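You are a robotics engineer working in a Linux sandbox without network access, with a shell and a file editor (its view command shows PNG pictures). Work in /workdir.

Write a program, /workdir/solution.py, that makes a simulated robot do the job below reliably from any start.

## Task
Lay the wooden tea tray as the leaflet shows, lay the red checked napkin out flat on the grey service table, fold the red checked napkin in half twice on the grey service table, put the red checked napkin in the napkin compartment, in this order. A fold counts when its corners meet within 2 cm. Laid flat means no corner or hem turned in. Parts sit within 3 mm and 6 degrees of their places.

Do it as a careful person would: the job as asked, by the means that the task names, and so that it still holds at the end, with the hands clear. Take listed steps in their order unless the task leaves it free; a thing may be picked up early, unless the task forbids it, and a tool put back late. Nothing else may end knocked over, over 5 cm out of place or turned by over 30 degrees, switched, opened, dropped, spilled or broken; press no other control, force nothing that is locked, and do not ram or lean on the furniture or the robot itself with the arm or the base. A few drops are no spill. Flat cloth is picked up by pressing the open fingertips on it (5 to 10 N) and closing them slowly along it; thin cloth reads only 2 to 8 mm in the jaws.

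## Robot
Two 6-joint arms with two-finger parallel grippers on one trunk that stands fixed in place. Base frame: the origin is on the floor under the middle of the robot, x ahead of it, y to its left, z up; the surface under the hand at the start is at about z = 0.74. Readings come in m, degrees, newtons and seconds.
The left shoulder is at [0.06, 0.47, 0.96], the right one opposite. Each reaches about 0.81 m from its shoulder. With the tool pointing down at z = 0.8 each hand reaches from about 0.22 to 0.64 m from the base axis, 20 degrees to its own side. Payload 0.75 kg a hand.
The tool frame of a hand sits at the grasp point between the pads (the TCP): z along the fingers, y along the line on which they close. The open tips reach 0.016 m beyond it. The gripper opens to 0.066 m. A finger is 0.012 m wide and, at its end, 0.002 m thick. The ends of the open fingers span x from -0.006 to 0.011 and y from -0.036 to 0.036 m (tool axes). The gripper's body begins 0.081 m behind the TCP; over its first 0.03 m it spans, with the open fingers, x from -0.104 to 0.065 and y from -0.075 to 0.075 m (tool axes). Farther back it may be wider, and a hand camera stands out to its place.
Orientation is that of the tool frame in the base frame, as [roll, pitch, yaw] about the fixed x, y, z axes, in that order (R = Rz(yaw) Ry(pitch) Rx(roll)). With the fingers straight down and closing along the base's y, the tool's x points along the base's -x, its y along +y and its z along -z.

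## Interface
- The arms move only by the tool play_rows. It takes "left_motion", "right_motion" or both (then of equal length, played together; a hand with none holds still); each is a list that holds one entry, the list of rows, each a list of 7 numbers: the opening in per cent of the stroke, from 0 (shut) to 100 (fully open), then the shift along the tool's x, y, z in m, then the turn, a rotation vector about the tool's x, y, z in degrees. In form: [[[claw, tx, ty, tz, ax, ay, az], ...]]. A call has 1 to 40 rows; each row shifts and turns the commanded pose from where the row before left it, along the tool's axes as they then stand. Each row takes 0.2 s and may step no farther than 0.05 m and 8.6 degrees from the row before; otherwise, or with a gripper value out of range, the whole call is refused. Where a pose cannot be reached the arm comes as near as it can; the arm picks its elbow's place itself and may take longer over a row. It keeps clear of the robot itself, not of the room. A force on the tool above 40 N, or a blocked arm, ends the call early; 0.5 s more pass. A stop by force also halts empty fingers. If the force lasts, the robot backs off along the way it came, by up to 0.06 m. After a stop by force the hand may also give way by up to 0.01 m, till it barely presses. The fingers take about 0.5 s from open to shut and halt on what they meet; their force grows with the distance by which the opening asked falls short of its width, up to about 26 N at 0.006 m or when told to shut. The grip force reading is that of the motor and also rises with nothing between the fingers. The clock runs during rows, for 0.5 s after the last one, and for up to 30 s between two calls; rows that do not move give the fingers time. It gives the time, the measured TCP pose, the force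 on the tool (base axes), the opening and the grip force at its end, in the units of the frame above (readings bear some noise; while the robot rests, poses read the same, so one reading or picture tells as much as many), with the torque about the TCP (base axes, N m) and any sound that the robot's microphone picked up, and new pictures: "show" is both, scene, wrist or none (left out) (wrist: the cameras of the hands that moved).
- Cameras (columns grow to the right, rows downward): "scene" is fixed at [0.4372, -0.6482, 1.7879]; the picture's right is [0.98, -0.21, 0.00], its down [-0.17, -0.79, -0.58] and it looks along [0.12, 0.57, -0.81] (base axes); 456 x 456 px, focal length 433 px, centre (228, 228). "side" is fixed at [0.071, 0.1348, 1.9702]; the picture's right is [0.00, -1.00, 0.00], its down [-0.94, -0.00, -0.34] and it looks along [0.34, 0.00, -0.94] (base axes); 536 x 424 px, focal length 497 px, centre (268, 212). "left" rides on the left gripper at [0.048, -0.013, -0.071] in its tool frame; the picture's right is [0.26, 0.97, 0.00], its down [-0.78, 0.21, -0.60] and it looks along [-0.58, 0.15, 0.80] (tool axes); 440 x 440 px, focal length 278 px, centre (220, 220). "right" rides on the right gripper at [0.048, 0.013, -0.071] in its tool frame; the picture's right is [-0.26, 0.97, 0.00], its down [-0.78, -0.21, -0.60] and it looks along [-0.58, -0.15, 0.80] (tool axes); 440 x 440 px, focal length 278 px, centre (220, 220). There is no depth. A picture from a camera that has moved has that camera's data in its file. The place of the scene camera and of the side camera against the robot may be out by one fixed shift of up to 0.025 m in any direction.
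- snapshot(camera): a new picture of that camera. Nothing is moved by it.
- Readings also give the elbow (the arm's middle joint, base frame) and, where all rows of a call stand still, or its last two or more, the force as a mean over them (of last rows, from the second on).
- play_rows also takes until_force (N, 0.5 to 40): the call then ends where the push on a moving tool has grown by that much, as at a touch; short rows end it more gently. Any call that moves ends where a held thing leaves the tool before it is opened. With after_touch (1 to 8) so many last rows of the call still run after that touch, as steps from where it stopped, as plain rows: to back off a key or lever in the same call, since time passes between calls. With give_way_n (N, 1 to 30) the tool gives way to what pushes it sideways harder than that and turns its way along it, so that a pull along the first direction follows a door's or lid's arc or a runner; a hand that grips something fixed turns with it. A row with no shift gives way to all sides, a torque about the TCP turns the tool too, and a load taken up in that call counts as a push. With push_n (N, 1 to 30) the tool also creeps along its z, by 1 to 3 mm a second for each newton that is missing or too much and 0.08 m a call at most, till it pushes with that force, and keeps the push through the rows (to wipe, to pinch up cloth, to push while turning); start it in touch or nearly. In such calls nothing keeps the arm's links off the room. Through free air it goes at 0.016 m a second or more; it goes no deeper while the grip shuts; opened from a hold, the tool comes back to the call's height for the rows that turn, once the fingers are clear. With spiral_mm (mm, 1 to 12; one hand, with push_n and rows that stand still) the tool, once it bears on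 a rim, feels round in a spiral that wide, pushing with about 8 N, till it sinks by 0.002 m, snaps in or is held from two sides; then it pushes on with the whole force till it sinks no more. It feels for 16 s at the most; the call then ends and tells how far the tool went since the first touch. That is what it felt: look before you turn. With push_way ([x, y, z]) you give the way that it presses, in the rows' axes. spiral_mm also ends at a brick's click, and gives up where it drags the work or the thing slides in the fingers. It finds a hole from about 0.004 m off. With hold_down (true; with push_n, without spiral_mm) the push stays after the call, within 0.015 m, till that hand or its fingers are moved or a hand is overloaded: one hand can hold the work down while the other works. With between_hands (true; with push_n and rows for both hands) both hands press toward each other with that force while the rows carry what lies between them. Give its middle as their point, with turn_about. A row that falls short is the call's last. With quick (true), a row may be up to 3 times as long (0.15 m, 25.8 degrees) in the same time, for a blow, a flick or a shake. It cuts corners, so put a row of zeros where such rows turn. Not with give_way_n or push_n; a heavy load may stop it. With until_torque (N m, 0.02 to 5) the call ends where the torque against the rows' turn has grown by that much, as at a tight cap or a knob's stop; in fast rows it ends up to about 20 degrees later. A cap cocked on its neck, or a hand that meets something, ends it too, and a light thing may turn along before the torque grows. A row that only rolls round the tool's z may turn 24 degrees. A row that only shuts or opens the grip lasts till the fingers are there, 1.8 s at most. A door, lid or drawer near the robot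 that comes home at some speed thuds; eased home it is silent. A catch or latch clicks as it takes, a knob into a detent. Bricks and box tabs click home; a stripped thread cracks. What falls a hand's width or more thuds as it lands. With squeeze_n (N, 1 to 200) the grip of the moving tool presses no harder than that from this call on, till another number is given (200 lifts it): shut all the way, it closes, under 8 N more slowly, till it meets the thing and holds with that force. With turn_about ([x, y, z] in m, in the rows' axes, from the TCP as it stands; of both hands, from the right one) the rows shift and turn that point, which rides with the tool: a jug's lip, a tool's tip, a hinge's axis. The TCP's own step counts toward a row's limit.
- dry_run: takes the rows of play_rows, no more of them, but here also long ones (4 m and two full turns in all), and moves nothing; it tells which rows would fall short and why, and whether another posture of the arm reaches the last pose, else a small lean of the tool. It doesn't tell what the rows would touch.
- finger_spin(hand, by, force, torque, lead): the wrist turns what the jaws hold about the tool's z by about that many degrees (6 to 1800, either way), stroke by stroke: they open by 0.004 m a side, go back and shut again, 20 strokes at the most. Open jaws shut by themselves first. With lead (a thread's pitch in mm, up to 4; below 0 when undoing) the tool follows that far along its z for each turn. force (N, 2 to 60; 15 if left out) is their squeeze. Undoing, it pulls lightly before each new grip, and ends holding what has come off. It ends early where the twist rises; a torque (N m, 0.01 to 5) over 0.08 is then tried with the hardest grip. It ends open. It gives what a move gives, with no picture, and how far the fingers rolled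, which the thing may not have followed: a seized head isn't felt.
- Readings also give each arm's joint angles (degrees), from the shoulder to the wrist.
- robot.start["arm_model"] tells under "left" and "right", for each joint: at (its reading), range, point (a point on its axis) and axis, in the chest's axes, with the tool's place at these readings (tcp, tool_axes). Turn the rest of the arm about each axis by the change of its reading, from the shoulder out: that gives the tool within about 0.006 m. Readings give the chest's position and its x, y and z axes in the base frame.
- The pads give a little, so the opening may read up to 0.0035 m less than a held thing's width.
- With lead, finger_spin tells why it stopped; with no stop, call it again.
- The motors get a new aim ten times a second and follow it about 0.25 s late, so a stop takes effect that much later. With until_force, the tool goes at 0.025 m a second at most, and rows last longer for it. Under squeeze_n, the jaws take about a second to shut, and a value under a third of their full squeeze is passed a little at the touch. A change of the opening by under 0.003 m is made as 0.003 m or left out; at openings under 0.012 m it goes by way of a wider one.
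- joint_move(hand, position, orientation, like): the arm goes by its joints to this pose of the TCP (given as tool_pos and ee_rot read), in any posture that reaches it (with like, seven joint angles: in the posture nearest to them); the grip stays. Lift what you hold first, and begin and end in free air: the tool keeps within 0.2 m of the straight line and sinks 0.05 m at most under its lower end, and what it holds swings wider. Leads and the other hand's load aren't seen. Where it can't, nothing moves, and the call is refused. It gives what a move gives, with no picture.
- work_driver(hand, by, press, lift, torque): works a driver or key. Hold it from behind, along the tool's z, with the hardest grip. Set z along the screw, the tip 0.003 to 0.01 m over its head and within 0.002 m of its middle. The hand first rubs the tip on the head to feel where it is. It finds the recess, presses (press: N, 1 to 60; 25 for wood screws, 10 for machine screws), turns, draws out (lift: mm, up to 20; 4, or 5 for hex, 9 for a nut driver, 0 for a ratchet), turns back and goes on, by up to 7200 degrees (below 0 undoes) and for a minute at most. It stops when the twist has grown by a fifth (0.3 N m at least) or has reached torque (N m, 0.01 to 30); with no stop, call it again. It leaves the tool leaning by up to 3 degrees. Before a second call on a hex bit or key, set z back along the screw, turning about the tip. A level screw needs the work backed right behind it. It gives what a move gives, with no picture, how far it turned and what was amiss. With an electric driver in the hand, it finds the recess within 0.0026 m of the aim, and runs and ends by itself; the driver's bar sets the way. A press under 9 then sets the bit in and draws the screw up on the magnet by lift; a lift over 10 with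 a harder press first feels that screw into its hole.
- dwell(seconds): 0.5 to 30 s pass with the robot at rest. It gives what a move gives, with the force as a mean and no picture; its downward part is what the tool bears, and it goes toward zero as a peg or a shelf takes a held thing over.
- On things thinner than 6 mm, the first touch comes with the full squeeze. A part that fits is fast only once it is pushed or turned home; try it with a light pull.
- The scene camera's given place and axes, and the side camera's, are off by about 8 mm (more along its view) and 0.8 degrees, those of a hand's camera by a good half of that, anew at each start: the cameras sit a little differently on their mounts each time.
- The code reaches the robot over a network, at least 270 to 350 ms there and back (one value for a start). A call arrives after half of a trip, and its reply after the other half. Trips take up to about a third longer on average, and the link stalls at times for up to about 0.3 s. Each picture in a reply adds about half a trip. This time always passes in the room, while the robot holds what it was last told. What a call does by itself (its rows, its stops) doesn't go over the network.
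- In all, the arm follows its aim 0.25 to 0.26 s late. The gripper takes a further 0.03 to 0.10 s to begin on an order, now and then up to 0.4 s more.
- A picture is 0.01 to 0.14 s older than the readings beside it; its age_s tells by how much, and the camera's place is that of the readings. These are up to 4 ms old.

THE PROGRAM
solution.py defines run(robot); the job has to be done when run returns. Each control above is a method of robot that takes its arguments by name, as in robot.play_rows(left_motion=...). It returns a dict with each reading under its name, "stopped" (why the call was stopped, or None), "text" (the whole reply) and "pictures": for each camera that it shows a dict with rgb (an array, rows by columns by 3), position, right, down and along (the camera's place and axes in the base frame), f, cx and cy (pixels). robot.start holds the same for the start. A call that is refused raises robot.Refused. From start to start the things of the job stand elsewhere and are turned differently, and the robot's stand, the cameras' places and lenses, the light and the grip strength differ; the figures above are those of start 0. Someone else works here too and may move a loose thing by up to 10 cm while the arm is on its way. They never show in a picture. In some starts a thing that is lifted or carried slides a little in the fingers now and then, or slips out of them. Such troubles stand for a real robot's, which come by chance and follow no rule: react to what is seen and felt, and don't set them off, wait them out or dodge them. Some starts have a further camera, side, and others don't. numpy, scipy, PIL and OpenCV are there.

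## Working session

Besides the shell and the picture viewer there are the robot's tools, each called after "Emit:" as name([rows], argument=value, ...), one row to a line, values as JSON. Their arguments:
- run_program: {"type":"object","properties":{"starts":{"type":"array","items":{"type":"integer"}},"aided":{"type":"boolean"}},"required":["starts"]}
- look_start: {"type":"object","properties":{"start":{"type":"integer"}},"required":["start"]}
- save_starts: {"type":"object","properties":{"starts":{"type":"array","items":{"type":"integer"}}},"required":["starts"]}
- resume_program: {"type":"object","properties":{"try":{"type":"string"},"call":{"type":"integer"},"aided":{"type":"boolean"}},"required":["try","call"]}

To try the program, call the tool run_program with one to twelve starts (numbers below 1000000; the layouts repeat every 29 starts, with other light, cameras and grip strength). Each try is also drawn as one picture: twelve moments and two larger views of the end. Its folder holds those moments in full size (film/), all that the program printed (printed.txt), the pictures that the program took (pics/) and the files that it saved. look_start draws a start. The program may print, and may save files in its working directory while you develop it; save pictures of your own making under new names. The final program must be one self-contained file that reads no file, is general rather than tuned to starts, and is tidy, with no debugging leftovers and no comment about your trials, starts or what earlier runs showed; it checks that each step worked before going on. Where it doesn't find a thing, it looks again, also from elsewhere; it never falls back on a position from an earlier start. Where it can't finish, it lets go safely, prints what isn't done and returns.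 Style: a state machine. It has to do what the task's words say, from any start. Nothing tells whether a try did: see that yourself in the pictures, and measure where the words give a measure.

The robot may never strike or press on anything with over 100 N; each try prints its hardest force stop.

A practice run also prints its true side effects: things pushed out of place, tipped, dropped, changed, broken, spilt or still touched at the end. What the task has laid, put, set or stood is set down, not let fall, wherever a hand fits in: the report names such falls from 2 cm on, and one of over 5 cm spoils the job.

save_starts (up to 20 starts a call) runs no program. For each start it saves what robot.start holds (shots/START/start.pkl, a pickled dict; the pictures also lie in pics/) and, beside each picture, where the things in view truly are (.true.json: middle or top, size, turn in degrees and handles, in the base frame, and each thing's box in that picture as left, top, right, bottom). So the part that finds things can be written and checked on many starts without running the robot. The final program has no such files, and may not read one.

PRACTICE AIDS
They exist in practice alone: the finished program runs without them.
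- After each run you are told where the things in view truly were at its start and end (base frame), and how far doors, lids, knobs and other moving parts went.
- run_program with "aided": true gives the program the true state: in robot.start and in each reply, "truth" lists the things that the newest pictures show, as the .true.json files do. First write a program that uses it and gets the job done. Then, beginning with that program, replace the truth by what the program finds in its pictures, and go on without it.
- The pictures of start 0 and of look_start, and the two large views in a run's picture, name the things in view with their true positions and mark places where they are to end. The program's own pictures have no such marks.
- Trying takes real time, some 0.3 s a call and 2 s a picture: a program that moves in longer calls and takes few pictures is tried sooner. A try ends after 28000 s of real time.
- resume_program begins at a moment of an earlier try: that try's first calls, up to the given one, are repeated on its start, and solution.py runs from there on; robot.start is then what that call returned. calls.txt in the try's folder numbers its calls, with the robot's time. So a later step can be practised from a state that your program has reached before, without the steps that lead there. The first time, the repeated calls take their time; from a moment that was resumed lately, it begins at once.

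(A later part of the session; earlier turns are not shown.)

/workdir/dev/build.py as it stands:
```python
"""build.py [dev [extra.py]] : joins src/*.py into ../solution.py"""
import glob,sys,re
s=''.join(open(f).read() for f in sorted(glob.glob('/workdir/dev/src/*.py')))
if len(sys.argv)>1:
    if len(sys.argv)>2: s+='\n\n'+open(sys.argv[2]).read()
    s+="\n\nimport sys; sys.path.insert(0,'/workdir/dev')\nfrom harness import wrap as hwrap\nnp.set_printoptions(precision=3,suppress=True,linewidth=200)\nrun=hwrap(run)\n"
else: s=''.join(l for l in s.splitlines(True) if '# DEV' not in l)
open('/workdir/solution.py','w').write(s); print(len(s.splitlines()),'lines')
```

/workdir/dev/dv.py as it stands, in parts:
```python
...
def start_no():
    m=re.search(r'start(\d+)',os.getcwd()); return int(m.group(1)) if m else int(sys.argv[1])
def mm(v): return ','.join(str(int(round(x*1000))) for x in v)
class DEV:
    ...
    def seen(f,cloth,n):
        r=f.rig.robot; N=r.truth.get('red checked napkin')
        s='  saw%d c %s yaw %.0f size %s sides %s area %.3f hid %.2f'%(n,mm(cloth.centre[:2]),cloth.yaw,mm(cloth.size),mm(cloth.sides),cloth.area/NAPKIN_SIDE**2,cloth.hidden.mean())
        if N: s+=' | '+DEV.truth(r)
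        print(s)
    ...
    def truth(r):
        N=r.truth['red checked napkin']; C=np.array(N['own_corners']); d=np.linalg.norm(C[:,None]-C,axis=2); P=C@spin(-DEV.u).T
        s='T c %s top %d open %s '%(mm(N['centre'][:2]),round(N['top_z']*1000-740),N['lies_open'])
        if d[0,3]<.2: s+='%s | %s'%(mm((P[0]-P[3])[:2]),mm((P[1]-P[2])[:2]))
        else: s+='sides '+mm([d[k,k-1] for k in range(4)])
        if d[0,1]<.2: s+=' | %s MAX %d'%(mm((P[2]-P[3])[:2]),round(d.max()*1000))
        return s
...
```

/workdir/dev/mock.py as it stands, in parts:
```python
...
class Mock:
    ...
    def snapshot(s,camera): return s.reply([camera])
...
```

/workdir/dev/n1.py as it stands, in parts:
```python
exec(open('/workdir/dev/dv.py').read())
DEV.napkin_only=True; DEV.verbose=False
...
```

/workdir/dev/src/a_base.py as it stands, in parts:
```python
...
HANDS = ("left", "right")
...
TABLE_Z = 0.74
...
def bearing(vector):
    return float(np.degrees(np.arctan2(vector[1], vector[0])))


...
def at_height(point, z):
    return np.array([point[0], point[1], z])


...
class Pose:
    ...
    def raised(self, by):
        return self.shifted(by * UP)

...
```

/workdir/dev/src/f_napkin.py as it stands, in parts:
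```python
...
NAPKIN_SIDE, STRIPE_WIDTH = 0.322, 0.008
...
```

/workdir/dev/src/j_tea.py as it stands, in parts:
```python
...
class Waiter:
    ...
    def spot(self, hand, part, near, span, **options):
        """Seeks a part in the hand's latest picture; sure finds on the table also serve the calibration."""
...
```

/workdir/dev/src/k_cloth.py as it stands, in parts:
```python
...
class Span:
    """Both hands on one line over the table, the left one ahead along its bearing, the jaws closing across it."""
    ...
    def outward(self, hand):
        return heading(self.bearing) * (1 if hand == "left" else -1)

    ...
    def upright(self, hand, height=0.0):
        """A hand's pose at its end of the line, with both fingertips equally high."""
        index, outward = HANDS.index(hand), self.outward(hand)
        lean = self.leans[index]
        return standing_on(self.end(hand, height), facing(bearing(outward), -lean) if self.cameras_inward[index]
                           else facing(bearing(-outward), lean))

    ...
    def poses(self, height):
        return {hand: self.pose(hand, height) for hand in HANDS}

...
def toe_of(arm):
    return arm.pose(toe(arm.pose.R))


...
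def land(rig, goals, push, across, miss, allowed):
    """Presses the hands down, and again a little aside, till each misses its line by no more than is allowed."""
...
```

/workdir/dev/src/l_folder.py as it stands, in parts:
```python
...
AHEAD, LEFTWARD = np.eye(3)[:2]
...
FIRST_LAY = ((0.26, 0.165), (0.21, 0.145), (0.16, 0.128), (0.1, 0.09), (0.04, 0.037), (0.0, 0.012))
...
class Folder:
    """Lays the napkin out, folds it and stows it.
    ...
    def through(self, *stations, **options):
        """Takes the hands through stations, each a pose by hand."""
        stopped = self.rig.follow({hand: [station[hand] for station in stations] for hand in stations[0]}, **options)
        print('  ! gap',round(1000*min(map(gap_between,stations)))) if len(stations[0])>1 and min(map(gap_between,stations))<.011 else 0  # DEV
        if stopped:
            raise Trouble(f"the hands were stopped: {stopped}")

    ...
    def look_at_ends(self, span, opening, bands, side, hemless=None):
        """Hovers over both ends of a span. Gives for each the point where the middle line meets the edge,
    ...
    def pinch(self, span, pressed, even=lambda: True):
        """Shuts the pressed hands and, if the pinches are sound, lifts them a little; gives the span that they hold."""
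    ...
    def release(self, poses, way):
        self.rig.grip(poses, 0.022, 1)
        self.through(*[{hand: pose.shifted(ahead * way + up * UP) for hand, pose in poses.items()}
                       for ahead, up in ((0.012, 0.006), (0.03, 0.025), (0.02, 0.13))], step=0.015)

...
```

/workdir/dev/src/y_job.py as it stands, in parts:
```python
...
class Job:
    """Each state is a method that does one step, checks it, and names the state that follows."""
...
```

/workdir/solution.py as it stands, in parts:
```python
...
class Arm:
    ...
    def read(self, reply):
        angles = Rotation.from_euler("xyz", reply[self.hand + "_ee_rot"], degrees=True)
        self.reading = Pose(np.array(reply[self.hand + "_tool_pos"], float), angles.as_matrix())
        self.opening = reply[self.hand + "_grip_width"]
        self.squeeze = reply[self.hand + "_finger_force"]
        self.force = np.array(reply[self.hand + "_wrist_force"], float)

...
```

```bash
cd /workdir/dev; for r in 032 033 034 035 036 037 038 040 041; do f=$(ls -d /workdir/runs/${r}_start* | head -1)/solution.py; echo $r $(grep -E "^SECOND_LAY_|napkin_only=True" $f | cut -c1-60 | tr '\n' ' ') $(grep -c layer_left $f); done; python3 t_all.py 034 035 036 037
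```

```text
032 0
033 0
034 DEV.napkin_only=True; DEV.verbose=False; DEV.want_redo=start 0
035 DEV.napkin_only=True; DEV.verbose=False 0
036 DEV.napkin_only=True; DEV.verbose=False 0
037 SECOND_LAY_TILT = {"left": 0.02, "right": -0.01} # so tha SECOND_LAY_ROLL = {"left": -5, "right": -25} 0
038 SECOND_LAY_TILT = {"left": 0.015, "right": -0.01} # so th SECOND_LAY_ROLL = {"left": -5, "right": -25} DEV.napkin_only=True; DEV.verbose=False; DEV.deeper=(204,206 2
040 SECOND_LAY_TILT = {"left": 0.015, "right": -0.01} # so th SECOND_LAY_ROLL = {"left": -5, "right": -25} 0
041 SECOND_LAY_TILT = {"left": 0.015, "right": -0.01} # so th SECOND_LAY_ROLL = {"left": -5, "right": -25} DEV.napkin_only=True; DEV.verbose=False 0
034/130 F1 -12   1  -2   0 st 10 | a   2  -3   2  -2 b  -8   1   4   2 M 12 | a   3  -1   0  -3 b  -0   3  -2  -0 M  6 | 0-1:   3   6
034/134 F1  -8  11  -3  11 st 13 | a  -4   2  -3   6 b  -4 -16  19  -0 M 36 | a  -2  -1  -2   6 b  -2 -17  18  -0 M 35 | 0-1:  -9  -8
034/140 F1  -7   3  -1   6 st 12 | a   2  -1   4  -6 b  -5   1   3   0 M 10 | a   5  -2  -1  -3 b   2   2  -1  -3 M 10 | 0-1:   8   8
034/142 F1 -65 -14  -1 -23 st  3 | a  54 -116  -2  64 b -18  30  12 -24 M189 | a  53 -108  -4  59 b -26  50   4 -28 M184 | 0-1: -11  -6
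034/144 F1 -13   1   1   3 st 14 | a   6  -3   1  -5 b  -0  -2   2   0 M 11 | a  10  -0  -2  -7 b   4   3   1  -8 M 21 | 0-1:  11  17
/034/15 F1  -4   2   3   4 st 16 | a  -8 -10  19  -1 b  -6   1   4   1 M 29 | a  -5  -9  16  -2 b  -3  -4   8  -1 M 28 | 0-1:  -7  -3
034/150 F1 -11   3  -4   2 st  8 | a   5  -1  -2  -3 b  -6   0   3   2 M 12 | a   8   1  -5  -5 b   1  -0  -0  -0 M 13 | 0-1:   8  13
/034/17 F1  -5   7  -2   9 st 12 | a   2   8  -4  -6 b  -4  -5   9   0 M 18 | a   7   9  -7  -9 b  -1  -1   7  -6 M 19 | 0-1:   8  16
034/180 F1  -6   5   2   5 st 15 | a  73 -96 -40  63 b -39  12  66 -39 M176 | a  75 -109 -23  57 b -60  67  46 -53 M223 | 0-1:   9  17
/034/21 F1  -7   4   0   5 st 16 | a  -1  -3   8  -5 b   1   1  -3   2 M 14 | a   9  -3   3  -8 b  -0   0  -2   1 M 17 | 0-1:   4  17
s/034/8 F1  -7   5  -1   5 st 14 | a   5   2  -1  -6 b  -4  -0   4   0 M 13 | a   8   2  -5  -6 b   1   0  -1  -1 M 14 | 0-1:  12  14
s/034/9 F1 -11   4   0   3 st 12 | a   2  -9  -1   7 b  -3   0   4  -1 M 16 | a   6  -5  -4   2 b   3   2  -3  -3 M 12 | 0-1:  -5   4
035/169 F1  -1   3   1   7 st 18 | a  -2  -3   4   2 b -12   5   9  -2 M 22 | a   9  -6   0  -3 b  -7   6   4  -3 M 19 | 0-1:  -4  12
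035/171 F1  -7   9  -3   8 st 18 | a   3  -5   0   2 b  -2   2   9  -9 M 18 | a   9  -0  -4  -5 b   3   5   4 -12 M 21 | 0-1:   1  14
035/179 F1  -8   4  -6   9 st  6 | a  -4 -14  -0  19 b   1   3   9 -12 M 36 | a   1 -12  -2  13 b   5   5   5 -14 M 31 | 0-1: -23 -11
035/180 F1 -10   6  -1   5 st 14 | a   0  -3   1   2 b  -1   3   4  -6 M 11 | a   4  -0  -3  -1 b   1   4   4  -8 M 12 | 0-1:  -2   5
035/188 F1  -6   7  -1   7 st 12 | a  13  -5 -11   3 b -14 -11  25   0 M 45 | a  16  -2 -12  -2 b -10 -10  21  -2 M 42 | 0-1:  10  18
035/192 F1  -7  12  -1   7 st 10 | a  -2   4   1  -3 b  -1 -13   9   5 M 22 | a   1   3  -1  -3 b   5  -8   8  -5 M 16 | 0-1:   1   4
035/202 F1  -7  -2   2   4 st 14 | a   3  -2  -2   0 b  -5   1   1   3 M  9 | a   4  -1  -2  -2 b   0   1  -1   1 M  7 | 0-1:   3   6
/035/25 F1  -6   6  -2   9 st 12 | a  -1  -0   4  -3 b  -3   1   3  -0 M  8 | a   4   1  -0  -4 b   2   1  -1  -2 M 10 | 0-1:   2   8
/035/37 F1 -10   5  -1   7 st 13 | a   3  -4   3  -1 b  -4   0   4   0 M  9 | a   4  -3   1  -3 b  -1   1  -1   0 M  7 | 0-1:   5   7
/035/38 F1  -8   1   4   5 st 16 | a  79 -86 -67  73 b -43 -14 100 -43 M205 | a  57 -74 -36  53 b -74  68  80 -73 M194 | 0-1:   7   3
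/035/44 F1  -7   1   0   7 st 13 | a  -5 -11   7  10 b   3  -4   9  -9 M 22 | a  -1  -9   8   2 b   4  -4  10 -11 M 23 | 0-1: -15  -2
/035/46 F1  -7   0  -1   4 st 14 | a  -2   2  -2   1 b  -2  -0   2   1 M  5 | a   5   4  -7  -3 b   2   0  -0  -2 M 13 | 0-1:  -3   8
036/130 F1 -10   5  -3   5 st 12 | a   7   0  -5  -3 b  -7   1   3   3 M 16 | a  13   2  -9  -6 b  -0   0   1  -1 M 21 | 0-1:  10  19
036/134 F1  -9   2  -1   1 st 12 | a   6   0  -4  -3 b  -6   0   4   2 M 13 | a  10   4  -6  -8 b   0  -1  -0   1 M 18 | 0-1:   8  18
036/140 | 0-1: 
/036/15 F1  -8   2   0   6 st 14 | a   1   1   3  -5 b  -4  -0   4   1 M  9 | a   3  -2   0  -1 b   3   2  -0  -5 M  9 | 0-1:   7   4
036/169 | 0-1: 
036/179 F1  -7   2   0   5 st 12 | a   6  -1  -0  -4 b  -7   1   4   2 M 14 | a   9   1  -5  -5 b   2   3   4  -9 M 19 | 0-1:  10  14
036/180 F1 -12   7   0   6 st 13 | a   3  -1   1  -3 b  -3  -2   4   2 M  9 | a   3  -2   0  -2 b   3   1  -2  -2 M  7 | 0-1:   7   5
036/188 F1  -9   5  -2   6 st 14 | a  -3  -5   5   3 b   1   7  -2  -5 M 15 | a   1  -6   2   3 b   5   4  -3  -6 M 14 | 0-1:  -7  -2
036/192 F1  -8  10  -3   7 st 10 | a   2  -3  -1   1 b  -4   3   9  -8 M 16 | a   4  -2  -0  -2 b  -1   5   6  -9 M 15 | 0-1:   1   6
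036/202 | 0-1: 
/036/38 F1  -6   2   2   5 st 13 | a   1   1   3  -5 b  -5  -0   3   3 M 11 | a   6   3  -2  -6 b   1   1  -1  -1 M 13 | 0-1:   7  12
/036/44 F1  -5   3  -1   6 st 14 | a   3  -6   7  -3 b  -8   3   3   2 M 14 | a   3  -5   4  -1 b   3   6  -4  -4 M 13 | 0-1:   6   4
037/203 F1  -8   6  -4   5 st 13 | a   4   3  -2  -5 b  -9   1   4   4 M 16 | a   4   1  -3  -3 b  -3   2   1   1 M  9 | 0-1:   9   7
037/204 F1  -9   6  -5   6 st 12 | a   4  -1   1  -4 b  -7   1   3   2 M 12 | a  10  -4  -2  -4 b   1   2  -2  -1 M 14 | 0-1:   8  13
037/205 F1  -6   3   3   6 st 15 | a  -2   1   4  -2 b  -5   2   3  -1 M 10 | a -179  54  63  62 b -55  23  22  11 M255 | 0-1:  -0 -241
037/206 F1  -6   6  -3   6 st 14 | a   5  -1   1  -4 b  -5   1   4   1 M 11 | a   9   1  -4  -6 b  -1   2   3  -4 M 16 | 0-1:   9  15
037/207 F1  -9   4  -4   2 st 14 | a -19  11  11  -3 b  -1  -3  -1   4 M 30 | a -18  10   9  -1 b   3  -0  -3   0 M 28 | 0-1: -17 -17
037/208 | 0-1: 
037/209 F1 -10   4   2   3 st 14 | a   5  -3   5  -6 b  -8   3   5   1 M 15 | a   6  -3   3  -6 b  -2   4   0  -2 M 12 | 0-1:  11  12
037/210 F1  -4   4   2   7 st 14 | a   2   6   1  -9 b  -5  -1   3   2 M 15 | a   6   7  -3 -11 b  -5   1   4   0 M 18 | 0-1:  11  17
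037/211 F1  -5   4  -2   4 st 13 | a   2   0   3  -5 b  -5  -2   4   2 M 10 | a   3   0   1  -5 b  -2  -1   1   1 M  8 | 0-1:   8   8
037/212 F1  -5   4  -1   7 st 14 | a -10  -1   8   3 b  -7   0   5   2 M 21 | a  -1  -2   3  -0 b  -1  -1   0   1 M  4 | 0-1: -14  -0
037/213 F1 -11   3  -2   3 st 12 | a   0  -3   8  -6 b  -9   1   2   6 M 17 | a   1  -2   6  -5 b  -6  -1   2   5 M 13 | 0-1:   7   6
037/214 F1  -3   7   1  12 st 16 | a   1   3   3  -6 b  -4   1   4  -2 M 11 | a   5   4  -1  -8 b  -2   2   1  -0 M 13 | 0-1:   7  13
```

```bash
cd /workdir/dev; for r in 038 040 041; do for d in /workdir/runs/${r}_start*; do echo $(basename $d) $(grep -E "balanced|stripes|held w|shut w" $d/out.txt | tail -4 | tr '\n' ' ') $(grep -A1 "held w" $d/out.txt | tail -1 | sed 's/.*| T//'); done; done
```

```text
038_start169 balanced -0.7 3.7 along -0.8 1.1 (10, 18) shut w 24 32 drift -1.5 0.1 stripes 17,-24 held w 17 30 c 390,76 top 27 open 0.27 0,-1 | 8,4 | -12,-9 MAX 15
038_start203 balanced 0.0 -2.0 along 1.0 0.5 (4, 20) shut w 25 47 drift -1.1 0.5 stripes 19,-26 held w 14 40 c 400,78 top 23 open 0.27 1,7 | 1,3 | 3,-3 MAX 10
038_start204 balanced 0.3 2.2 along 0.8 0.8 (4, 20) shut w 21 24 drift -1.0 -1.6 stripes 18,-27 held w 21 21 c 420,102 top 33 open 0.33 -166,-28 | -136,62 | -23,-90 MAX 168
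038_start205 balanced 0.0 -0.0 along 2.5 0.8 (4, 24) shut w 41 41 drift -1.6 -0.0 stripes 20,-26 held w 19 37 c 376,66 top 31 open 0.26 2,6 | 26,-18 | -33,22 MAX 40
038_start206 balanced -0.2 -0.8 along -0.3 1.2 (4, 22) shut w 47 63 drift -2.2 -1.6 stripes 18,-24 held w 18 22 c 396,76 top 27 open 0.27 27,7 | -1,16 | -17,-5 MAX 46
038_start207 balanced -2.0 0.9 along 1.6 -1.4 (10, 18) shut w 22 43 drift -0.3 -1.0 stripes 18,-26 held w 15 40 c 384,76 top 23 open 0.26 -1,4 | 5,1 | -4,-3 MAX 8
038_start209 balanced -0.2 5.0 along -0.0 0.3 (10, 18) shut w 24 41 drift -0.2 -1.3 stripes 19,-25 held w 20 41 c 402,77 top 24 open 0.28 4,4 | 8,2 | 2,-5 MAX 11
038_start210 balanced -1.5 -0.3 along 0.6 1.0 (6, 20) shut w 24 51 drift -0.3 0.7 stripes 19,-26 held w 19 43 c 383,70 top 30 open 0.27 -3,7 | 4,5 | -4,-2 MAX 9
038_start211 balanced 0.0 0.4 along 0.8 1.0 (4, 22) shut w 31 46 drift -0.6 -0.9 stripes 10,-27 held w 22 22 c 381,73 top 31 open 0.25 14,22 | 3,6 | -14,-4 MAX 38
038_start212 balanced -1.0 4.5 along -0.7 0.9 (10, 18) shut w 18 35 drift -1.4 -0.9 stripes 18,-25 held w 18 32 c 399,77 top 26 open 0.28 -4,7 | 10,3 | -10,-3 MAX 12
038_start213 balanced -0.7 1.6 along -1.0 0.4 (8, 20) shut w 27 24 drift 0.1 0.7 stripes 20,-25 held w 15 24 c 388,71 top 23 open 0.27 8,6 | 5,2 | 0,-2 MAX 11
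038_start214 balanced -1.7 3.3 along 0.2 1.1 (8, 20) shut w 18 34 drift -0.4 -0.5 stripes 19,-20 held w 16 28 c 383,72 top 25 open 0.26 6,6 | 6,5 | -1,0 MAX 9
040_start215 balanced 0.5 3.2 along 0.2 2.3 (10, 18) shut w 39 46 drift -0.8 -0.2 stripes 18,-27 held w 17 44 STATE check_second_fold t 502 n 235
040_start217 balanced -1.0 2.3 along 0.8 -0.0 (8, 20) shut w 36 40 drift -1.1 -1.2 stripes 17,-26 held w 16 36 STATE check_second_fold t 484 n 215
040_start218 balanced 2.8 0.1 along -0.6 1.6 (4, 20) shut w 36 47 drift -0.6 -1.3 stripes 17,-30 held w 18 42 STATE check_second_fold t 572 n 268
040_start221 balanced -1.0 4.2 along -0.1 0.3 (4, 20) shut w 27 48 drift -0.5 5.6 stripes 19,-25 held w 17 48 STATE check_second_fold t 614 n 279
040_start224 balanced -0.5 3.0 along 0.7 1.6 (8, 20) shut w 28 44 drift -1.1 1.1 stripes 18,-27 held w 16 21 STATE check_second_fold t 536 n 250
040_start227 balanced -1.5 2.9 along 1.1 0.9 (8, 20) shut w 31 37 drift -0.7 0.3 stripes 18,-26 held w 18 40 STATE check_second_fold t 557 n 255
040_start228 balanced 1.5 -3.6 along -2.0 1.9 (4, 20) shut w 21 49 drift -2.7 4.8 stripes 18,-26 held w 21 21 STATE check_second_fold t 584 n 279
040_start229 balanced -0.7 2.7 along -0.9 1.6 (4, 22) shut w 36 36 drift -0.3 -0.2 stripes 19,-24 held w 17 34 STATE check_second_fold t 706 n 297
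040_start230 balanced -0.2 2.7 along 0.9 1.0 (4, 20) shut w 18 53 drift 0.2 0.2 stripes 19,-26 held w 18 46 STATE check_second_fold t 583 n 263
040_start231 balanced -0.5 2.0 along 0.4 2.1 (4, 22) shut w 24 24 drift -0.1 0.4 stripes 18,-24 held w 20 28 STATE check_second_fold t 732 n 314
041_start203 balanced -1.2 2.4 along -0.1 1.6 (10, 18) shut w 18 50 drift -0.3 1.5 stripes 19,-26 held w 18 43 c 401,72 top 21 open 0.27 6,3 | 3,-1 | 4,-3 MAX 8
041_start207 balanced -0.2 3.0 along -1.0 0.1 (8, 18) shut w 28 40 drift -0.8 -2.1 stripes 18,-26 held w 15 40 c 384,82 top 35 open 0.25 -4,5 | 5,3 | -6,-4 MAX 9
041_start209 balanced 0.5 -1.0 along 0.5 1.2 (4, 20) shut w 17 31 drift -1.8 -0.3 stripes 18,-25 held w 17 14 c 418,115 top 33 open 0.35 -168,-28 | -131,60 | -25,-93 MAX 170
041_start212 balanced 0.0 0.6 along 1.5 -1.4 (8, 20) shut w 18 24 drift -1.1 -0.3 stripes 18,-27 held w 18 22 c 401,74 top 23 open 0.27 -2,7 | 7,1 | 1,-5 MAX 15
041_start215 balanced -0.5 0.7 along -0.5 -0.7 (4, 20) shut w 36 26 drift -1.3 0.2 stripes 19,-22 held w 22 24 c 373,87 top 33 open 0.26 -12,3 | 4,-2 | -13,0 MAX 13
041_start217 balanced -1.0 1.6 along 0.6 0.7 (10, 18) shut w 22 48 drift 0.1 -0.4 stripes 18,-26 held w 20 40 c 405,70 top 23 open 0.27 -9,8 | 2,2 | -1,-2 MAX 13
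041_start218 balanced 0.0 2.9 along 0.4 0.4 (4, 20) shut w 23 26 drift -1.1 -0.7 stripes 19,-27 held w 21 26 c 401,72 top 23 open 0.27 -5,8 | 7,3 | -1,-5 MAX 15
041_start221 balanced 0.3 2.3 along -0.9 -1.3 (10, 18) shut w 20 41 drift -0.0 -0.6 stripes 19,-26 held w 20 37 c 402,77 top 30 open 0.27 -6,6 | 6,4 | -2,-3 MAX 12
041_start224 balanced -1.0 3.4 along 0.8 2.5 (4, 20) shut w 23 41 drift -0.2 0.1 stripes 18,-25 held w 21 37 c 399,78 top 23 open 0.28 -7,6 | 1,2 | 1,-5 MAX 14
041_start228 balanced -1.5 2.2 along -1.0 2.8 (4, 20) shut w 21 38 drift -2.6 4.0 stripes 19,-25 held w 18 35 c 402,79 top 25 open 0.27 -3,8 | 6,4 | 3,-2 MAX 14
041_start230 balanced -0.2 0.4 along 0.9 -0.4 (4, 20) shut w 24 18 drift -1.0 -0.3 stripes 20,-26 held w 21 18 c 403,74 top 31 open 0.26 -1,2 | 14,-3 | 0,-1 MAX 16
041_start231 balanced -0.2 1.7 along 0.4 2.0 (4, 22) shut w 16 20 drift -0.6 0.8 stripes 17,-25 held w 16 20 c 392,78 top 32 open 0.26 32,9 | 10,4 | -10,-2 MAX 43
```

```bash
cd /workdir/dev; cp -r src old/src_041; cat > x42.py <<'E'
exec(open('/workdir/dev/dv.py').read())
DEV.napkin_only=True; DEV.verbose=False
STARTS=[203,207,210,212,217,218,221,224,230,213,204,206]
V=[dict(inset=(.004,.004)),dict(inset=(.022,.022)),dict(inset=(.034,.034)),dict(roll=(45,-25)),dict(lean=(20,20),tilt=(.02,0)),dict(off=(-.005,.005))][STARTS.index(start_no())//2]
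print('V',V)
def say1(f,tag):
    r=f.rig.robot; t=r.tag; r.tag=tag; r.snapshot(camera='scene'); r.tag=t
    C=np.array(r.truth['red checked napkin']['own_corners']); print('  ',tag,mm(C[0]-C[3]),'|',mm(C[1]-C[2]))
def fold_once(self, cloth):
    rig, pose, opening = self.rig, cloth.pose, 0.045
    g=lambda k,h,d: V.get(k,d)[HANDS.index(h)]
    span, near = Span(pose.p, bearing(pose.R[:, 1]), NAPKIN_SIDE - 0.03, (0, 8)), -pose.R[:, 0]
    self.through(span.poses(0.2), opening=opening, step=0.045)
    ends = self.look_at_ends(span, opening, {"left": lambda _: (0.01, 0.018), "right": lambda _: (0.004, 0.016)}, near, hemless="right")
    span = span.through(*(ends[hand][0] - g('inset',hand,(.012,.012)) * span.outward(hand)+g('off',hand,(0,0))*near for hand in HANDS))
    pressed = land(rig, {hand: span.upright(hand) for hand in HANDS}, 6, near,
                   lambda hand: (toe_of(rig[hand]) - span.end(hand)) @ near, {"left": 0.0025, "right": 0.0025})
    span = self.pinch(span, pressed)
    end = replace(span, centre=np.array([max(self.spot[0] - 0.008, 0.44), 0.06, 0]), bearing=90, leans=V.get('lean',(2, 20)))
    stations = [{h:replace(end, centre=end.centre - back * AHEAD).pose(h,height+g('tilt',h,(0,0))*min(back/.11,1),g('roll',h,(0,0))*min(k/4,1)) for h in HANDS} for k,(back, height) in enumerate(FIRST_LAY)]
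    self.through(replace(span, leans=(4, 18)).poses(0.17), step=0.025); say1(self,'up')
    self.through({hand: pose.raised(0.012) for hand, pose in stations[0].items()}, stations[0], step=0.025, rest=1); say1(self,'st0')
    self.through(*stations[1:3], step=0.02); say1(self,'st2')
    self.through(*stations[3:], step=0.02, rest=1); say1(self,'laid')
    print('   rolls',[round(np.degrees(np.arcsin(-stations[-1][h].R[0,2]))) for h in HANDS])
    self.release(stations[-1], AHEAD)
    self.near = at_height(end.centre - 0.075 * AHEAD, TABLE_Z)
Folder.fold_once=fold_once
Job.fold_again=lambda self:'done'
E
python3 build.py dev x42.py
```

```text
2035 lines
```

Emit:
run_program(starts=[203,207,210,212,217,218,221,224,230,213,204,206], aided=true)

```text
start 203: the program ran to its end; ended at 68 s after 27 calls; force stops 0; side effects: none; picture: runs/042_start203/film.png
truly, at the start (base frame, m): small steel teapot middle [0.478, 0.561, 0.78], turned -167.0 degrees; tea infuser middle [0.414, 0.401, 0.764], turned 21.0 degrees; teapot lid middle [0.389, 0.273, 0.755], turned -89.0 degrees; clay cup middle [0.594, 0.275, 0.771], turned 3.0 degrees; red checked napkin middle [0.438, 0.042, 0.74], its own corners [[0.287, 0.223, 0.741], [0.26, -0.099, 0.741], [0.582, -0.131, 0.741], [0.608, 0.191, 0.741]], 100% lying open; grey service table top [0.57, 0.09, 0.74], turned -90.0 degrees; napkin compartment top [0.369, -0.255, 0.746], turned -90.0 degrees; wooden tea tray middle [0.438, -0.255, 0.753], turned -90.0 degrees
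truly, at the end (base frame, m): small steel teapot middle [0.478, 0.561, 0.78], turned -167.0 degrees; tea infuser middle [0.414, 0.401, 0.764], turned 21.0 degrees; teapot lid middle [0.389, 0.273, 0.755], turned -89.0 degrees; clay cup middle [0.594, 0.275, 0.771], turned 3.0 degrees; red checked napkin middle [0.377, 0.063, 0.742], its own corners [[0.299, 0.231, 0.741], [0.3, -0.093, 0.742], [0.303, -0.098, 0.741], [0.305, 0.224, 0.741]], 52% lying open; grey service table top [0.57, 0.09, 0.74], turned -90.0 degrees; napkin compartment top [0.369, -0.255, 0.746], turned -90.0 degrees; wooden tea tray middle [0.438, -0.255, 0.753], turned -90.0 degrees; tea tray leaflet middle [0.749, -0.118, 0.873], turned -97.0 degrees
V {'inset': (0.004, 0.004)}
Not done: fold the napkin twice; put the napkin in its compartment | real 186

start 207: the program ran to its end; ended at 76 s after 34 calls; force stops 0; side effects: none; picture: runs/042_start207/film.png
truly, at the start (base frame, m): small steel teapot middle [0.674, 0.226, 0.78], turned 164.0 degrees; tea infuser middle [0.432, 0.202, 0.764], turned 110.0 degrees; teapot lid middle [0.312, 0.279, 0.755], turned -58.0 degrees; clay cup middle [0.292, 0.39, 0.771], turned -156.0 degrees; red checked napkin middle [0.374, 0.016, 0.74], its own corners [[0.199, 0.174, 0.741], [0.218, -0.148, 0.741], [0.541, -0.136, 0.741], [0.522, 0.187, 0.741]], 100% lying open; grey service table top [0.52, 0.04, 0.74], turned -90.0 degrees; napkin compartment top [0.319, -0.305, 0.746], turned -90.0 degrees; wooden tea tray middle [0.388, -0.305, 0.753], turned -90.0 degrees; tea tray leaflet middle [0.714, -0.095, 0.873], turned -101.0 degrees
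truly, at the end (base frame, m): small steel teapot middle [0.674, 0.226, 0.78], turned 164.0 degrees; tea infuser middle [0.513, 0.197, 0.764], turned 95.0 degrees; teapot lid middle [0.312, 0.279, 0.755], turned -58.0 degrees; clay cup middle [0.292, 0.39, 0.771], turned -156.0 degrees; red checked napkin middle [0.378, 0.063, 0.742], its own corners [[0.297, 0.229, 0.741], [0.304, -0.094, 0.742], [0.308, -0.101, 0.741], [0.303, 0.223, 0.741]], 53% lying open; grey service table top [0.52, 0.04, 0.74], turned -90.0 degrees; napkin compartment top [0.319, -0.305, 0.746], turned -90.0 degrees; wooden tea tray middle [0.388, -0.305, 0.753], turned -90.0 degrees; tea tray leaflet middle [0.714, -0.095, 0.873], turned -101.0 degrees
V {'inset': (0.004, 0.004)}
Not done: fold the napkin twice; put the napkin in its compartment | real 182

start 210: the program ran to its end; ended at 82 s after 38 calls; force stops 0; side effects: none; picture: runs/042_start210/film.png
truly, at the start (base frame, m): small steel teapot middle [0.444, 0.266, 0.78], turned -73.0 degrees; tea infuser middle [0.314, 0.29, 0.764], turned 110.0 degrees; teapot lid middle [0.454, 0.403, 0.755], turned -89.0 degrees; clay cup middle [0.693, 0.258, 0.771], turned 122.0 degrees; red checked napkin middle [0.438, 0.034, 0.74], its own corners [[0.239, 0.162, 0.741], [0.31, -0.154, 0.741], [0.626, -0.089, 0.741], [0.555, 0.226, 0.741]], 100% lying open; grey service table top [0.52, 0.04, 0.74], turned -90.0 degrees; napkin compartment top [0.319, -0.305, 0.746], turned -90.0 degrees; wooden tea tray middle [0.388, -0.305, 0.753], turned -90.0 degrees; tea tray leaflet middle [0.751, -0.067, 0.873], turned -90.0 degrees
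truly, at the end (base frame, m): small steel teapot middle [0.449, 0.265, 0.78], turned -61.0 degrees; tea infuser middle [0.314, 0.29, 0.764], turned 110.0 degrees; teapot lid middle [0.454, 0.403, 0.755], turned -89.0 degrees; clay cup middle [0.693, 0.258, 0.771], turned 122.0 degrees; red checked napkin middle [0.376, 0.059, 0.742], its own corners [[0.298, 0.225, 0.741], [0.302, -0.097, 0.744], [0.301, -0.102, 0.741], [0.306, 0.221, 0.741]], 53% lying open; grey service table top [0.52, 0.04, 0.74], turned -90.0 degrees; napkin compartment top [0.319, -0.305, 0.746], turned -90.0 degrees; wooden tea tray middle [0.388, -0.305, 0.753], turned -90.0 degrees; tea tray leaflet middle [0.751, -0.067, 0.873], turned -90.0 degrees
V {'inset': (0.022, 0.022)}
Not done: fold the napkin twice; put the napkin in its compartment | real 206

start 212: the program ran to its end; ended at 83 s after 37 calls; force stops 0; side effects: none; picture: runs/042_start212/film.png
truly, at the start (base frame, m): small steel teapot middle [0.533, 0.534, 0.78], turned -125.0 degrees; tea infuser middle [0.425, 0.307, 0.764], turned 35.0 degrees; teapot lid middle [0.285, 0.337, 0.755], turned 0.0 degrees; clay cup middle [0.36, 0.516, 0.771], turned 153.0 degrees; red checked napkin middle [0.439, 0.065, 0.74], its own corners [[0.236, 0.186, 0.741], [0.317, -0.126, 0.741], [0.631, -0.052, 0.741], [0.55, 0.261, 0.741]], 100% lying open; grey service table top [0.57, 0.09, 0.74], turned -90.0 degrees; napkin compartment top [0.369, -0.255, 0.746], turned -90.0 degrees; wooden tea tray middle [0.438, -0.255, 0.753], turned -90.0 degrees
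truly, at the end (base frame, m): small steel teapot middle [0.533, 0.534, 0.78], turned -125.0 degrees; tea infuser middle [0.425, 0.307, 0.764], turned 35.0 degrees; teapot lid middle [0.285, 0.337, 0.755], turned 0.0 degrees; clay cup middle [0.36, 0.516, 0.771], turned 153.0 degrees; red checked napkin middle [0.375, 0.063, 0.742], its own corners [[0.296, 0.226, 0.741], [0.301, -0.093, 0.742], [0.298, -0.097, 0.741], [0.307, 0.226, 0.741]], 52% lying open; grey service table top [0.57, 0.09, 0.74], turned -90.0 degrees; napkin compartment top [0.369, -0.255, 0.746], turned -90.0 degrees; wooden tea tray middle [0.438, -0.255, 0.753], turned -90.0 degrees; tea tray leaflet middle [0.774, -0.092, 0.873], turned -92.0 degrees
V {'inset': (0.022, 0.022)}
Not done: fold the napkin twice; put the napkin in its compartment | real 191

start 217: the program ran to its end; ended at 93 s after 41 calls; force stops 0; side effects: none; picture: runs/042_start217/film.png
truly, at the start (base frame, m): small steel teapot middle [0.459, 0.448, 0.78], turned -82.0 degrees; tea infuser middle [0.294, 0.391, 0.764], turned 102.0 degrees; teapot lid middle [0.433, 0.311, 0.755], turned 35.0 degrees; clay cup middle [0.323, 0.486, 0.771], turned -23.0 degrees; red checked napkin middle [0.386, 0.087, 0.74], its own corners [[0.193, 0.219, 0.729], [0.252, -0.097, 0.741], [0.57, -0.041, 0.741], [0.509, 0.276, 0.741]], 100% lying open; grey service table top [0.57, 0.09, 0.74], turned -90.0 degrees; napkin compartment top [0.369, -0.255, 0.746], turned -90.0 degrees; wooden tea tray middle [0.438, -0.255, 0.753], turned -90.0 degrees; tea tray leaflet middle [0.756, -0.062, 0.873], turned -95.0 degrees
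truly, at the end (base frame, m): small steel teapot middle [0.459, 0.448, 0.78], turned -82.0 degrees; tea infuser middle [0.294, 0.391, 0.764], turned 102.0 degrees; teapot lid middle [0.433, 0.311, 0.755], turned 35.0 degrees; clay cup middle [0.323, 0.486, 0.771], turned -23.0 degrees; red checked napkin middle [0.378, 0.059, 0.742], its own corners [[0.303, 0.228, 0.741], [0.299, -0.095, 0.742], [0.301, -0.1, 0.741], [0.316, 0.222, 0.741]], 52% lying open; grey service table top [0.57, 0.09, 0.74], turned -90.0 degrees; napkin compartment top [0.369, -0.255, 0.746], turned -90.0 degrees; wooden tea tray middle [0.438, -0.255, 0.753], turned -90.0 degrees; tea tray leaflet middle [0.756, -0.062, 0.873], turned -95.0 degrees
V {'inset': (0.034, 0.034)}
Not done: fold the napkin twice; put the napkin in its compartment | real 216

start 218: the program ran to its end; ended at 81 s after 36 calls; force stops 0; side effects: none; picture: runs/042_start218/film.png
truly, at the start (base frame, m): small steel teapot middle [0.591, 0.38, 0.78], turned -140.0 degrees; tea infuser middle [0.345, 0.328, 0.764], turned -103.0 degrees; teapot lid middle [0.457, 0.404, 0.755], turned -177.0 degrees; clay cup middle [0.439, 0.546, 0.771], turned 44.0 degrees; red checked napkin middle [0.467, 0.069, 0.74], its own corners [[0.267, 0.196, 0.741], [0.339, -0.119, 0.741], [0.655, -0.053, 0.746], [0.583, 0.262, 0.741]], 100% lying open; grey service table top [0.57, 0.09, 0.74], turned -90.0 degrees; napkin compartment top [0.369, -0.255, 0.746], turned -90.0 degrees; wooden tea tray middle [0.438, -0.255, 0.753], turned -90.0 degrees
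truly, at the end (base frame, m): small steel teapot middle [0.591, 0.38, 0.78], turned -140.0 degrees; tea infuser middle [0.345, 0.328, 0.764], turned -103.0 degrees; teapot lid middle [0.457, 0.404, 0.755], turned -177.0 degrees; clay cup middle [0.439, 0.546, 0.771], turned 44.0 degrees; red checked napkin middle [0.375, 0.061, 0.742], its own corners [[0.295, 0.227, 0.741], [0.299, -0.095, 0.742], [0.301, -0.099, 0.741], [0.309, 0.222, 0.741]], 52% lying open; grey service table top [0.57, 0.09, 0.74], turned -90.0 degrees; napkin compartment top [0.369, -0.255, 0.746], turned -90.0 degrees; wooden tea tray middle [0.438, -0.255, 0.753], turned -90.0 degrees; tea tray leaflet middle [0.745, -0.227, 0.873], turned -87.0 degrees
V {'inset': (0.034, 0.034)}
Not done: fold the napkin twice; put the napkin in its compartment | real 232

start 221: the program ran to its end; ended at 111 s after 51 calls; force stops 0; side effects: none; picture: runs/042_start221/film.png
truly, at the start (base frame, m): small steel teapot middle [0.497, 0.481, 0.78], turned 83.0 degrees; tea infuser middle [0.475, 0.278, 0.764], turned 87.0 degrees; teapot lid middle [0.439, 0.614, 0.755], turned -130.0 degrees; clay cup middle [0.295, 0.311, 0.771], turned -60.0 degrees; red checked napkin middle [0.394, 0.062, 0.74], its own corners [[0.315, 0.284, 0.741], [0.189, -0.007, 0.715], [0.465, -0.132, 0.771], [0.604, 0.142, 0.741]], 100% lying open; grey service table top [0.57, 0.09, 0.74], turned -90.0 degrees; napkin compartment top [0.369, -0.255, 0.746], turned -90.0 degrees; wooden tea tray middle [0.438, -0.255, 0.753], turned -90.0 degrees
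truly, at the end (base frame, m): small steel teapot middle [0.497, 0.481, 0.78], turned 83.0 degrees; tea infuser middle [0.475, 0.278, 0.764], turned 87.0 degrees; teapot lid middle [0.439, 0.614, 0.755], turned -130.0 degrees; clay cup middle [0.295, 0.311, 0.771], turned -60.0 degrees; red checked napkin middle [0.381, 0.06, 0.742], its own corners [[0.293, 0.223, 0.741], [0.316, -0.1, 0.741], [0.323, -0.108, 0.741], [0.296, 0.212, 0.741]], 53% lying open; grey service table top [0.57, 0.09, 0.74], turned -90.0 degrees; napkin compartment top [0.369, -0.255, 0.746], turned -90.0 degrees; wooden tea tray middle [0.438, -0.255, 0.753], turned -90.0 degrees; tea tray leaflet middle [0.729, -0.23, 0.873], turned -90.0 degrees
V {'roll': (45, -25)}
Not done: fold the napkin twice; put the napkin in its compartment | real 239

start 224: the program ran to its end; ended at 81 s after 37 calls; force stops 0; side effects: none; picture: runs/042_start224/film.png
truly, at the start (base frame, m): small steel teapot middle [0.551, 0.509, 0.78], turned -7.0 degrees; tea infuser middle [0.471, 0.34, 0.764], turned 47.0 degrees; teapot lid middle [0.632, 0.29, 0.755], turned 68.0 degrees; clay cup middle [0.289, 0.48, 0.771], turned 123.0 degrees; red checked napkin middle [0.452, 0.127, 0.74], its own corners [[0.279, 0.287, 0.741], [0.294, -0.035, 0.741], [0.617, -0.027, 0.741], [0.602, 0.296, 0.741]], 100% lying open; grey service table top [0.57, 0.09, 0.74], turned -90.0 degrees; napkin compartment top [0.369, -0.255, 0.746], turned -90.0 degrees; wooden tea tray middle [0.438, -0.255, 0.753], turned -90.0 degrees
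truly, at the end (base frame, m): small steel teapot middle [0.551, 0.509, 0.78], turned -7.0 degrees; tea infuser middle [0.471, 0.34, 0.764], turned 47.0 degrees; teapot lid middle [0.632, 0.29, 0.755], turned 68.0 degrees; clay cup middle [0.289, 0.48, 0.771], turned 123.0 degrees; red checked napkin middle [0.374, 0.063, 0.742], its own corners [[0.296, 0.231, 0.741], [0.3, -0.092, 0.742], [0.303, -0.101, 0.741], [0.299, 0.223, 0.741]], 53% lying open; grey service table top [0.57, 0.09, 0.74], turned -90.0 degrees; napkin compartment top [0.369, -0.255, 0.746], turned -90.0 degrees; wooden tea tray middle [0.438, -0.255, 0.753], turned -90.0 degrees
V {'roll': (45, -25)}
Not done: fold the napkin twice; put the napkin in its compartment | real 193

start 230: the program ran to its end; ended at 89 s after 37 calls; force stops 0; side effects: none; picture: runs/042_start230/film.png
truly, at the start (base frame, m): small steel teapot middle [0.645, 0.434, 0.78], turned -173.0 degrees; tea infuser middle [0.492, 0.446, 0.764], turned -17.0 degrees; teapot lid middle [0.299, 0.42, 0.755], turned -92.0 degrees; clay cup middle [0.571, 0.315, 0.771], turned 63.0 degrees; red checked napkin middle [0.411, 0.093, 0.74], its own corners [[0.216, 0.228, 0.741], [0.276, -0.09, 0.741], [0.595, -0.036, 0.741], [0.535, 0.281, 0.741]], 100% lying open; grey service table top [0.57, 0.09, 0.74], turned -90.0 degrees; napkin compartment top [0.369, -0.255, 0.746], turned -90.0 degrees; wooden tea tray middle [0.438, -0.255, 0.753], turned -90.0 degrees
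truly, at the end (base frame, m): small steel teapot middle [0.645, 0.434, 0.78], turned -173.0 degrees; tea infuser middle [0.492, 0.446, 0.764], turned -17.0 degrees; teapot lid middle [0.299, 0.42, 0.755], turned -92.0 degrees; clay cup middle [0.571, 0.315, 0.771], turned 63.0 degrees; red checked napkin middle [0.378, 0.061, 0.743], its own corners [[0.3, 0.228, 0.741], [0.3, -0.095, 0.742], [0.301, -0.095, 0.741], [0.372, 0.176, 0.741]], 52% lying open; grey service table top [0.57, 0.09, 0.74], turned -90.0 degrees; napkin compartment top [0.369, -0.255, 0.746], turned -90.0 degrees; wooden tea tray middle [0.438, -0.255, 0.753], turned -90.0 degrees; tea tray leaflet middle [0.774, -0.093, 0.873], turned -90.0 degrees
V {'lean': (20, 20), 'tilt': (0.02, 0)}
Not done: fold the napkin twice; put the napkin in its compartment | real 206

start 213: the program ran to its end; ended at 88 s after 40 calls; force stops 0; side effects: none; picture: runs/042_start213/film.png
truly, at the start (base frame, m): small steel teapot middle [0.668, 0.233, 0.78], turned 18.0 degrees; tea infuser middle [0.474, 0.214, 0.764], turned -36.0 degrees; teapot lid middle [0.388, 0.38, 0.755], turned 98.0 degrees; clay cup middle [0.506, 0.352, 0.771], turned -106.0 degrees; red checked napkin middle [0.382, -0.008, 0.74], its own corners [[0.198, 0.141, 0.741], [0.233, -0.18, 0.741], [0.555, -0.151, 0.741], [0.52, 0.17, 0.741]], 100% lying open; grey service table top [0.52, 0.04, 0.74], turned -90.0 degrees; napkin compartment top [0.319, -0.305, 0.746], turned -90.0 degrees; wooden tea tray middle [0.388, -0.305, 0.753], turned -90.0 degrees
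truly, at the end (base frame, m): small steel teapot middle [0.668, 0.233, 0.78], turned 18.0 degrees; tea infuser middle [0.515, 0.206, 0.764], turned -50.0 degrees; teapot lid middle [0.388, 0.38, 0.755], turned 98.0 degrees; clay cup middle [0.506, 0.352, 0.771], turned -106.0 degrees; red checked napkin middle [0.382, 0.06, 0.742], its own corners [[0.304, 0.227, 0.741], [0.302, -0.095, 0.741], [0.315, -0.102, 0.741], [0.343, 0.196, 0.741]], 53% lying open; grey service table top [0.52, 0.04, 0.74], turned -90.0 degrees; napkin compartment top [0.319, -0.305, 0.746], turned -90.0 degrees; wooden tea tray middle [0.388, -0.305, 0.753], turned -90.0 degrees; tea tray leaflet middle [0.709, -0.088, 0.873], turned -93.0 degrees
V {'lean': (20, 20), 'tilt': (0.02, 0)}
Not done: fold the napkin twice; put the napkin in its compartment | real 220

start 204: the program ran to its end; ended at 55 s after 26 calls; force stops 0; side effects: none; picture: runs/042_start204/film.png
truly, at the start (base frame, m): small steel teapot middle [0.582, 0.383, 0.78], turned -118.0 degrees; tea infuser middle [0.389, 0.274, 0.764], turned -2.0 degrees; teapot lid middle [0.504, 0.215, 0.755], turned 153.0 degrees; clay cup middle [0.332, 0.457, 0.771], turned 33.0 degrees; red checked napkin middle [0.413, 0.005, 0.74], its own corners [[0.242, 0.167, 0.741], [0.253, -0.156, 0.741], [0.576, -0.151, 0.741], [0.564, 0.172, 0.741]], 100% lying open; grey service table top [0.57, 0.04, 0.74], turned -90.0 degrees; napkin compartment top [0.369, -0.305, 0.746], turned -90.0 degrees; wooden tea tray middle [0.438, -0.305, 0.753], turned -90.0 degrees
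truly, at the end (base frame, m): small steel teapot middle [0.582, 0.383, 0.78], turned -118.0 degrees; tea infuser middle [0.389, 0.274, 0.764], turned -2.0 degrees; teapot lid middle [0.504, 0.215, 0.755], turned 153.0 degrees; clay cup middle [0.332, 0.457, 0.771], turned 33.0 degrees; red checked napkin middle [0.383, 0.058, 0.743], its own corners [[0.302, 0.217, 0.741], [0.329, -0.104, 0.741], [0.298, -0.098, 0.741], [0.311, 0.225, 0.741]], 52% lying open; grey service table top [0.57, 0.04, 0.74], turned -90.0 degrees; napkin compartment top [0.369, -0.305, 0.746], turned -90.0 degrees; wooden tea tray middle [0.438, -0.305, 0.753], turned -90.0 degrees; tea tray leaflet middle [0.753, -0.142, 0.873], turned -94.0 degrees
V {'off': (-0.005, 0.005)}
Not done: fold the napkin twice; put the napkin in its compartment | real 144

start 206: the program ran to its end; ended at 82 s after 37 calls; force stops 0; side effects: none; picture: runs/042_start206/film.png
truly, at the start (base frame, m): small steel teapot middle [0.762, 0.454, 0.78], turned 132.0 degrees; tea infuser middle [0.436, 0.349, 0.764], turned -46.0 degrees; teapot lid middle [0.539, 0.218, 0.755], turned -156.0 degrees; clay cup middle [0.579, 0.334, 0.771], turned -178.0 degrees; red checked napkin middle [0.46, 0.023, 0.74], its own corners [[0.298, 0.195, 0.741], [0.291, -0.128, 0.741], [0.613, -0.142, 0.741], [0.621, 0.181, 0.741]], 100% lying open; grey service table top [0.62, 0.04, 0.74], turned -90.0 degrees; napkin compartment top [0.419, -0.305, 0.746], turned -90.0 degrees
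truly, at the end (base frame, m): small steel teapot middle [0.762, 0.454, 0.78], turned 132.0 degrees; tea infuser middle [0.436, 0.349, 0.764], turned -46.0 degrees; teapot lid middle [0.539, 0.218, 0.755], turned -156.0 degrees; clay cup middle [0.579, 0.334, 0.771], turned -178.0 degrees; red checked napkin middle [0.404, 0.064, 0.742], its own corners [[0.323, 0.229, 0.741], [0.323, -0.095, 0.741], [0.321, -0.086, 0.741], [0.365, 0.216, 0.74]], 51% lying open; grey service table top [0.62, 0.04, 0.74], turned -90.0 degrees; napkin compartment top [0.419, -0.305, 0.746], turned -90.0 degrees; wooden tea tray middle [0.488, -0.305, 0.753], turned -90.0 degrees
V {'off': (-0.005, 0.005)}
Not done: fold the napkin twice; put the napkin in its compartment | real 200
```

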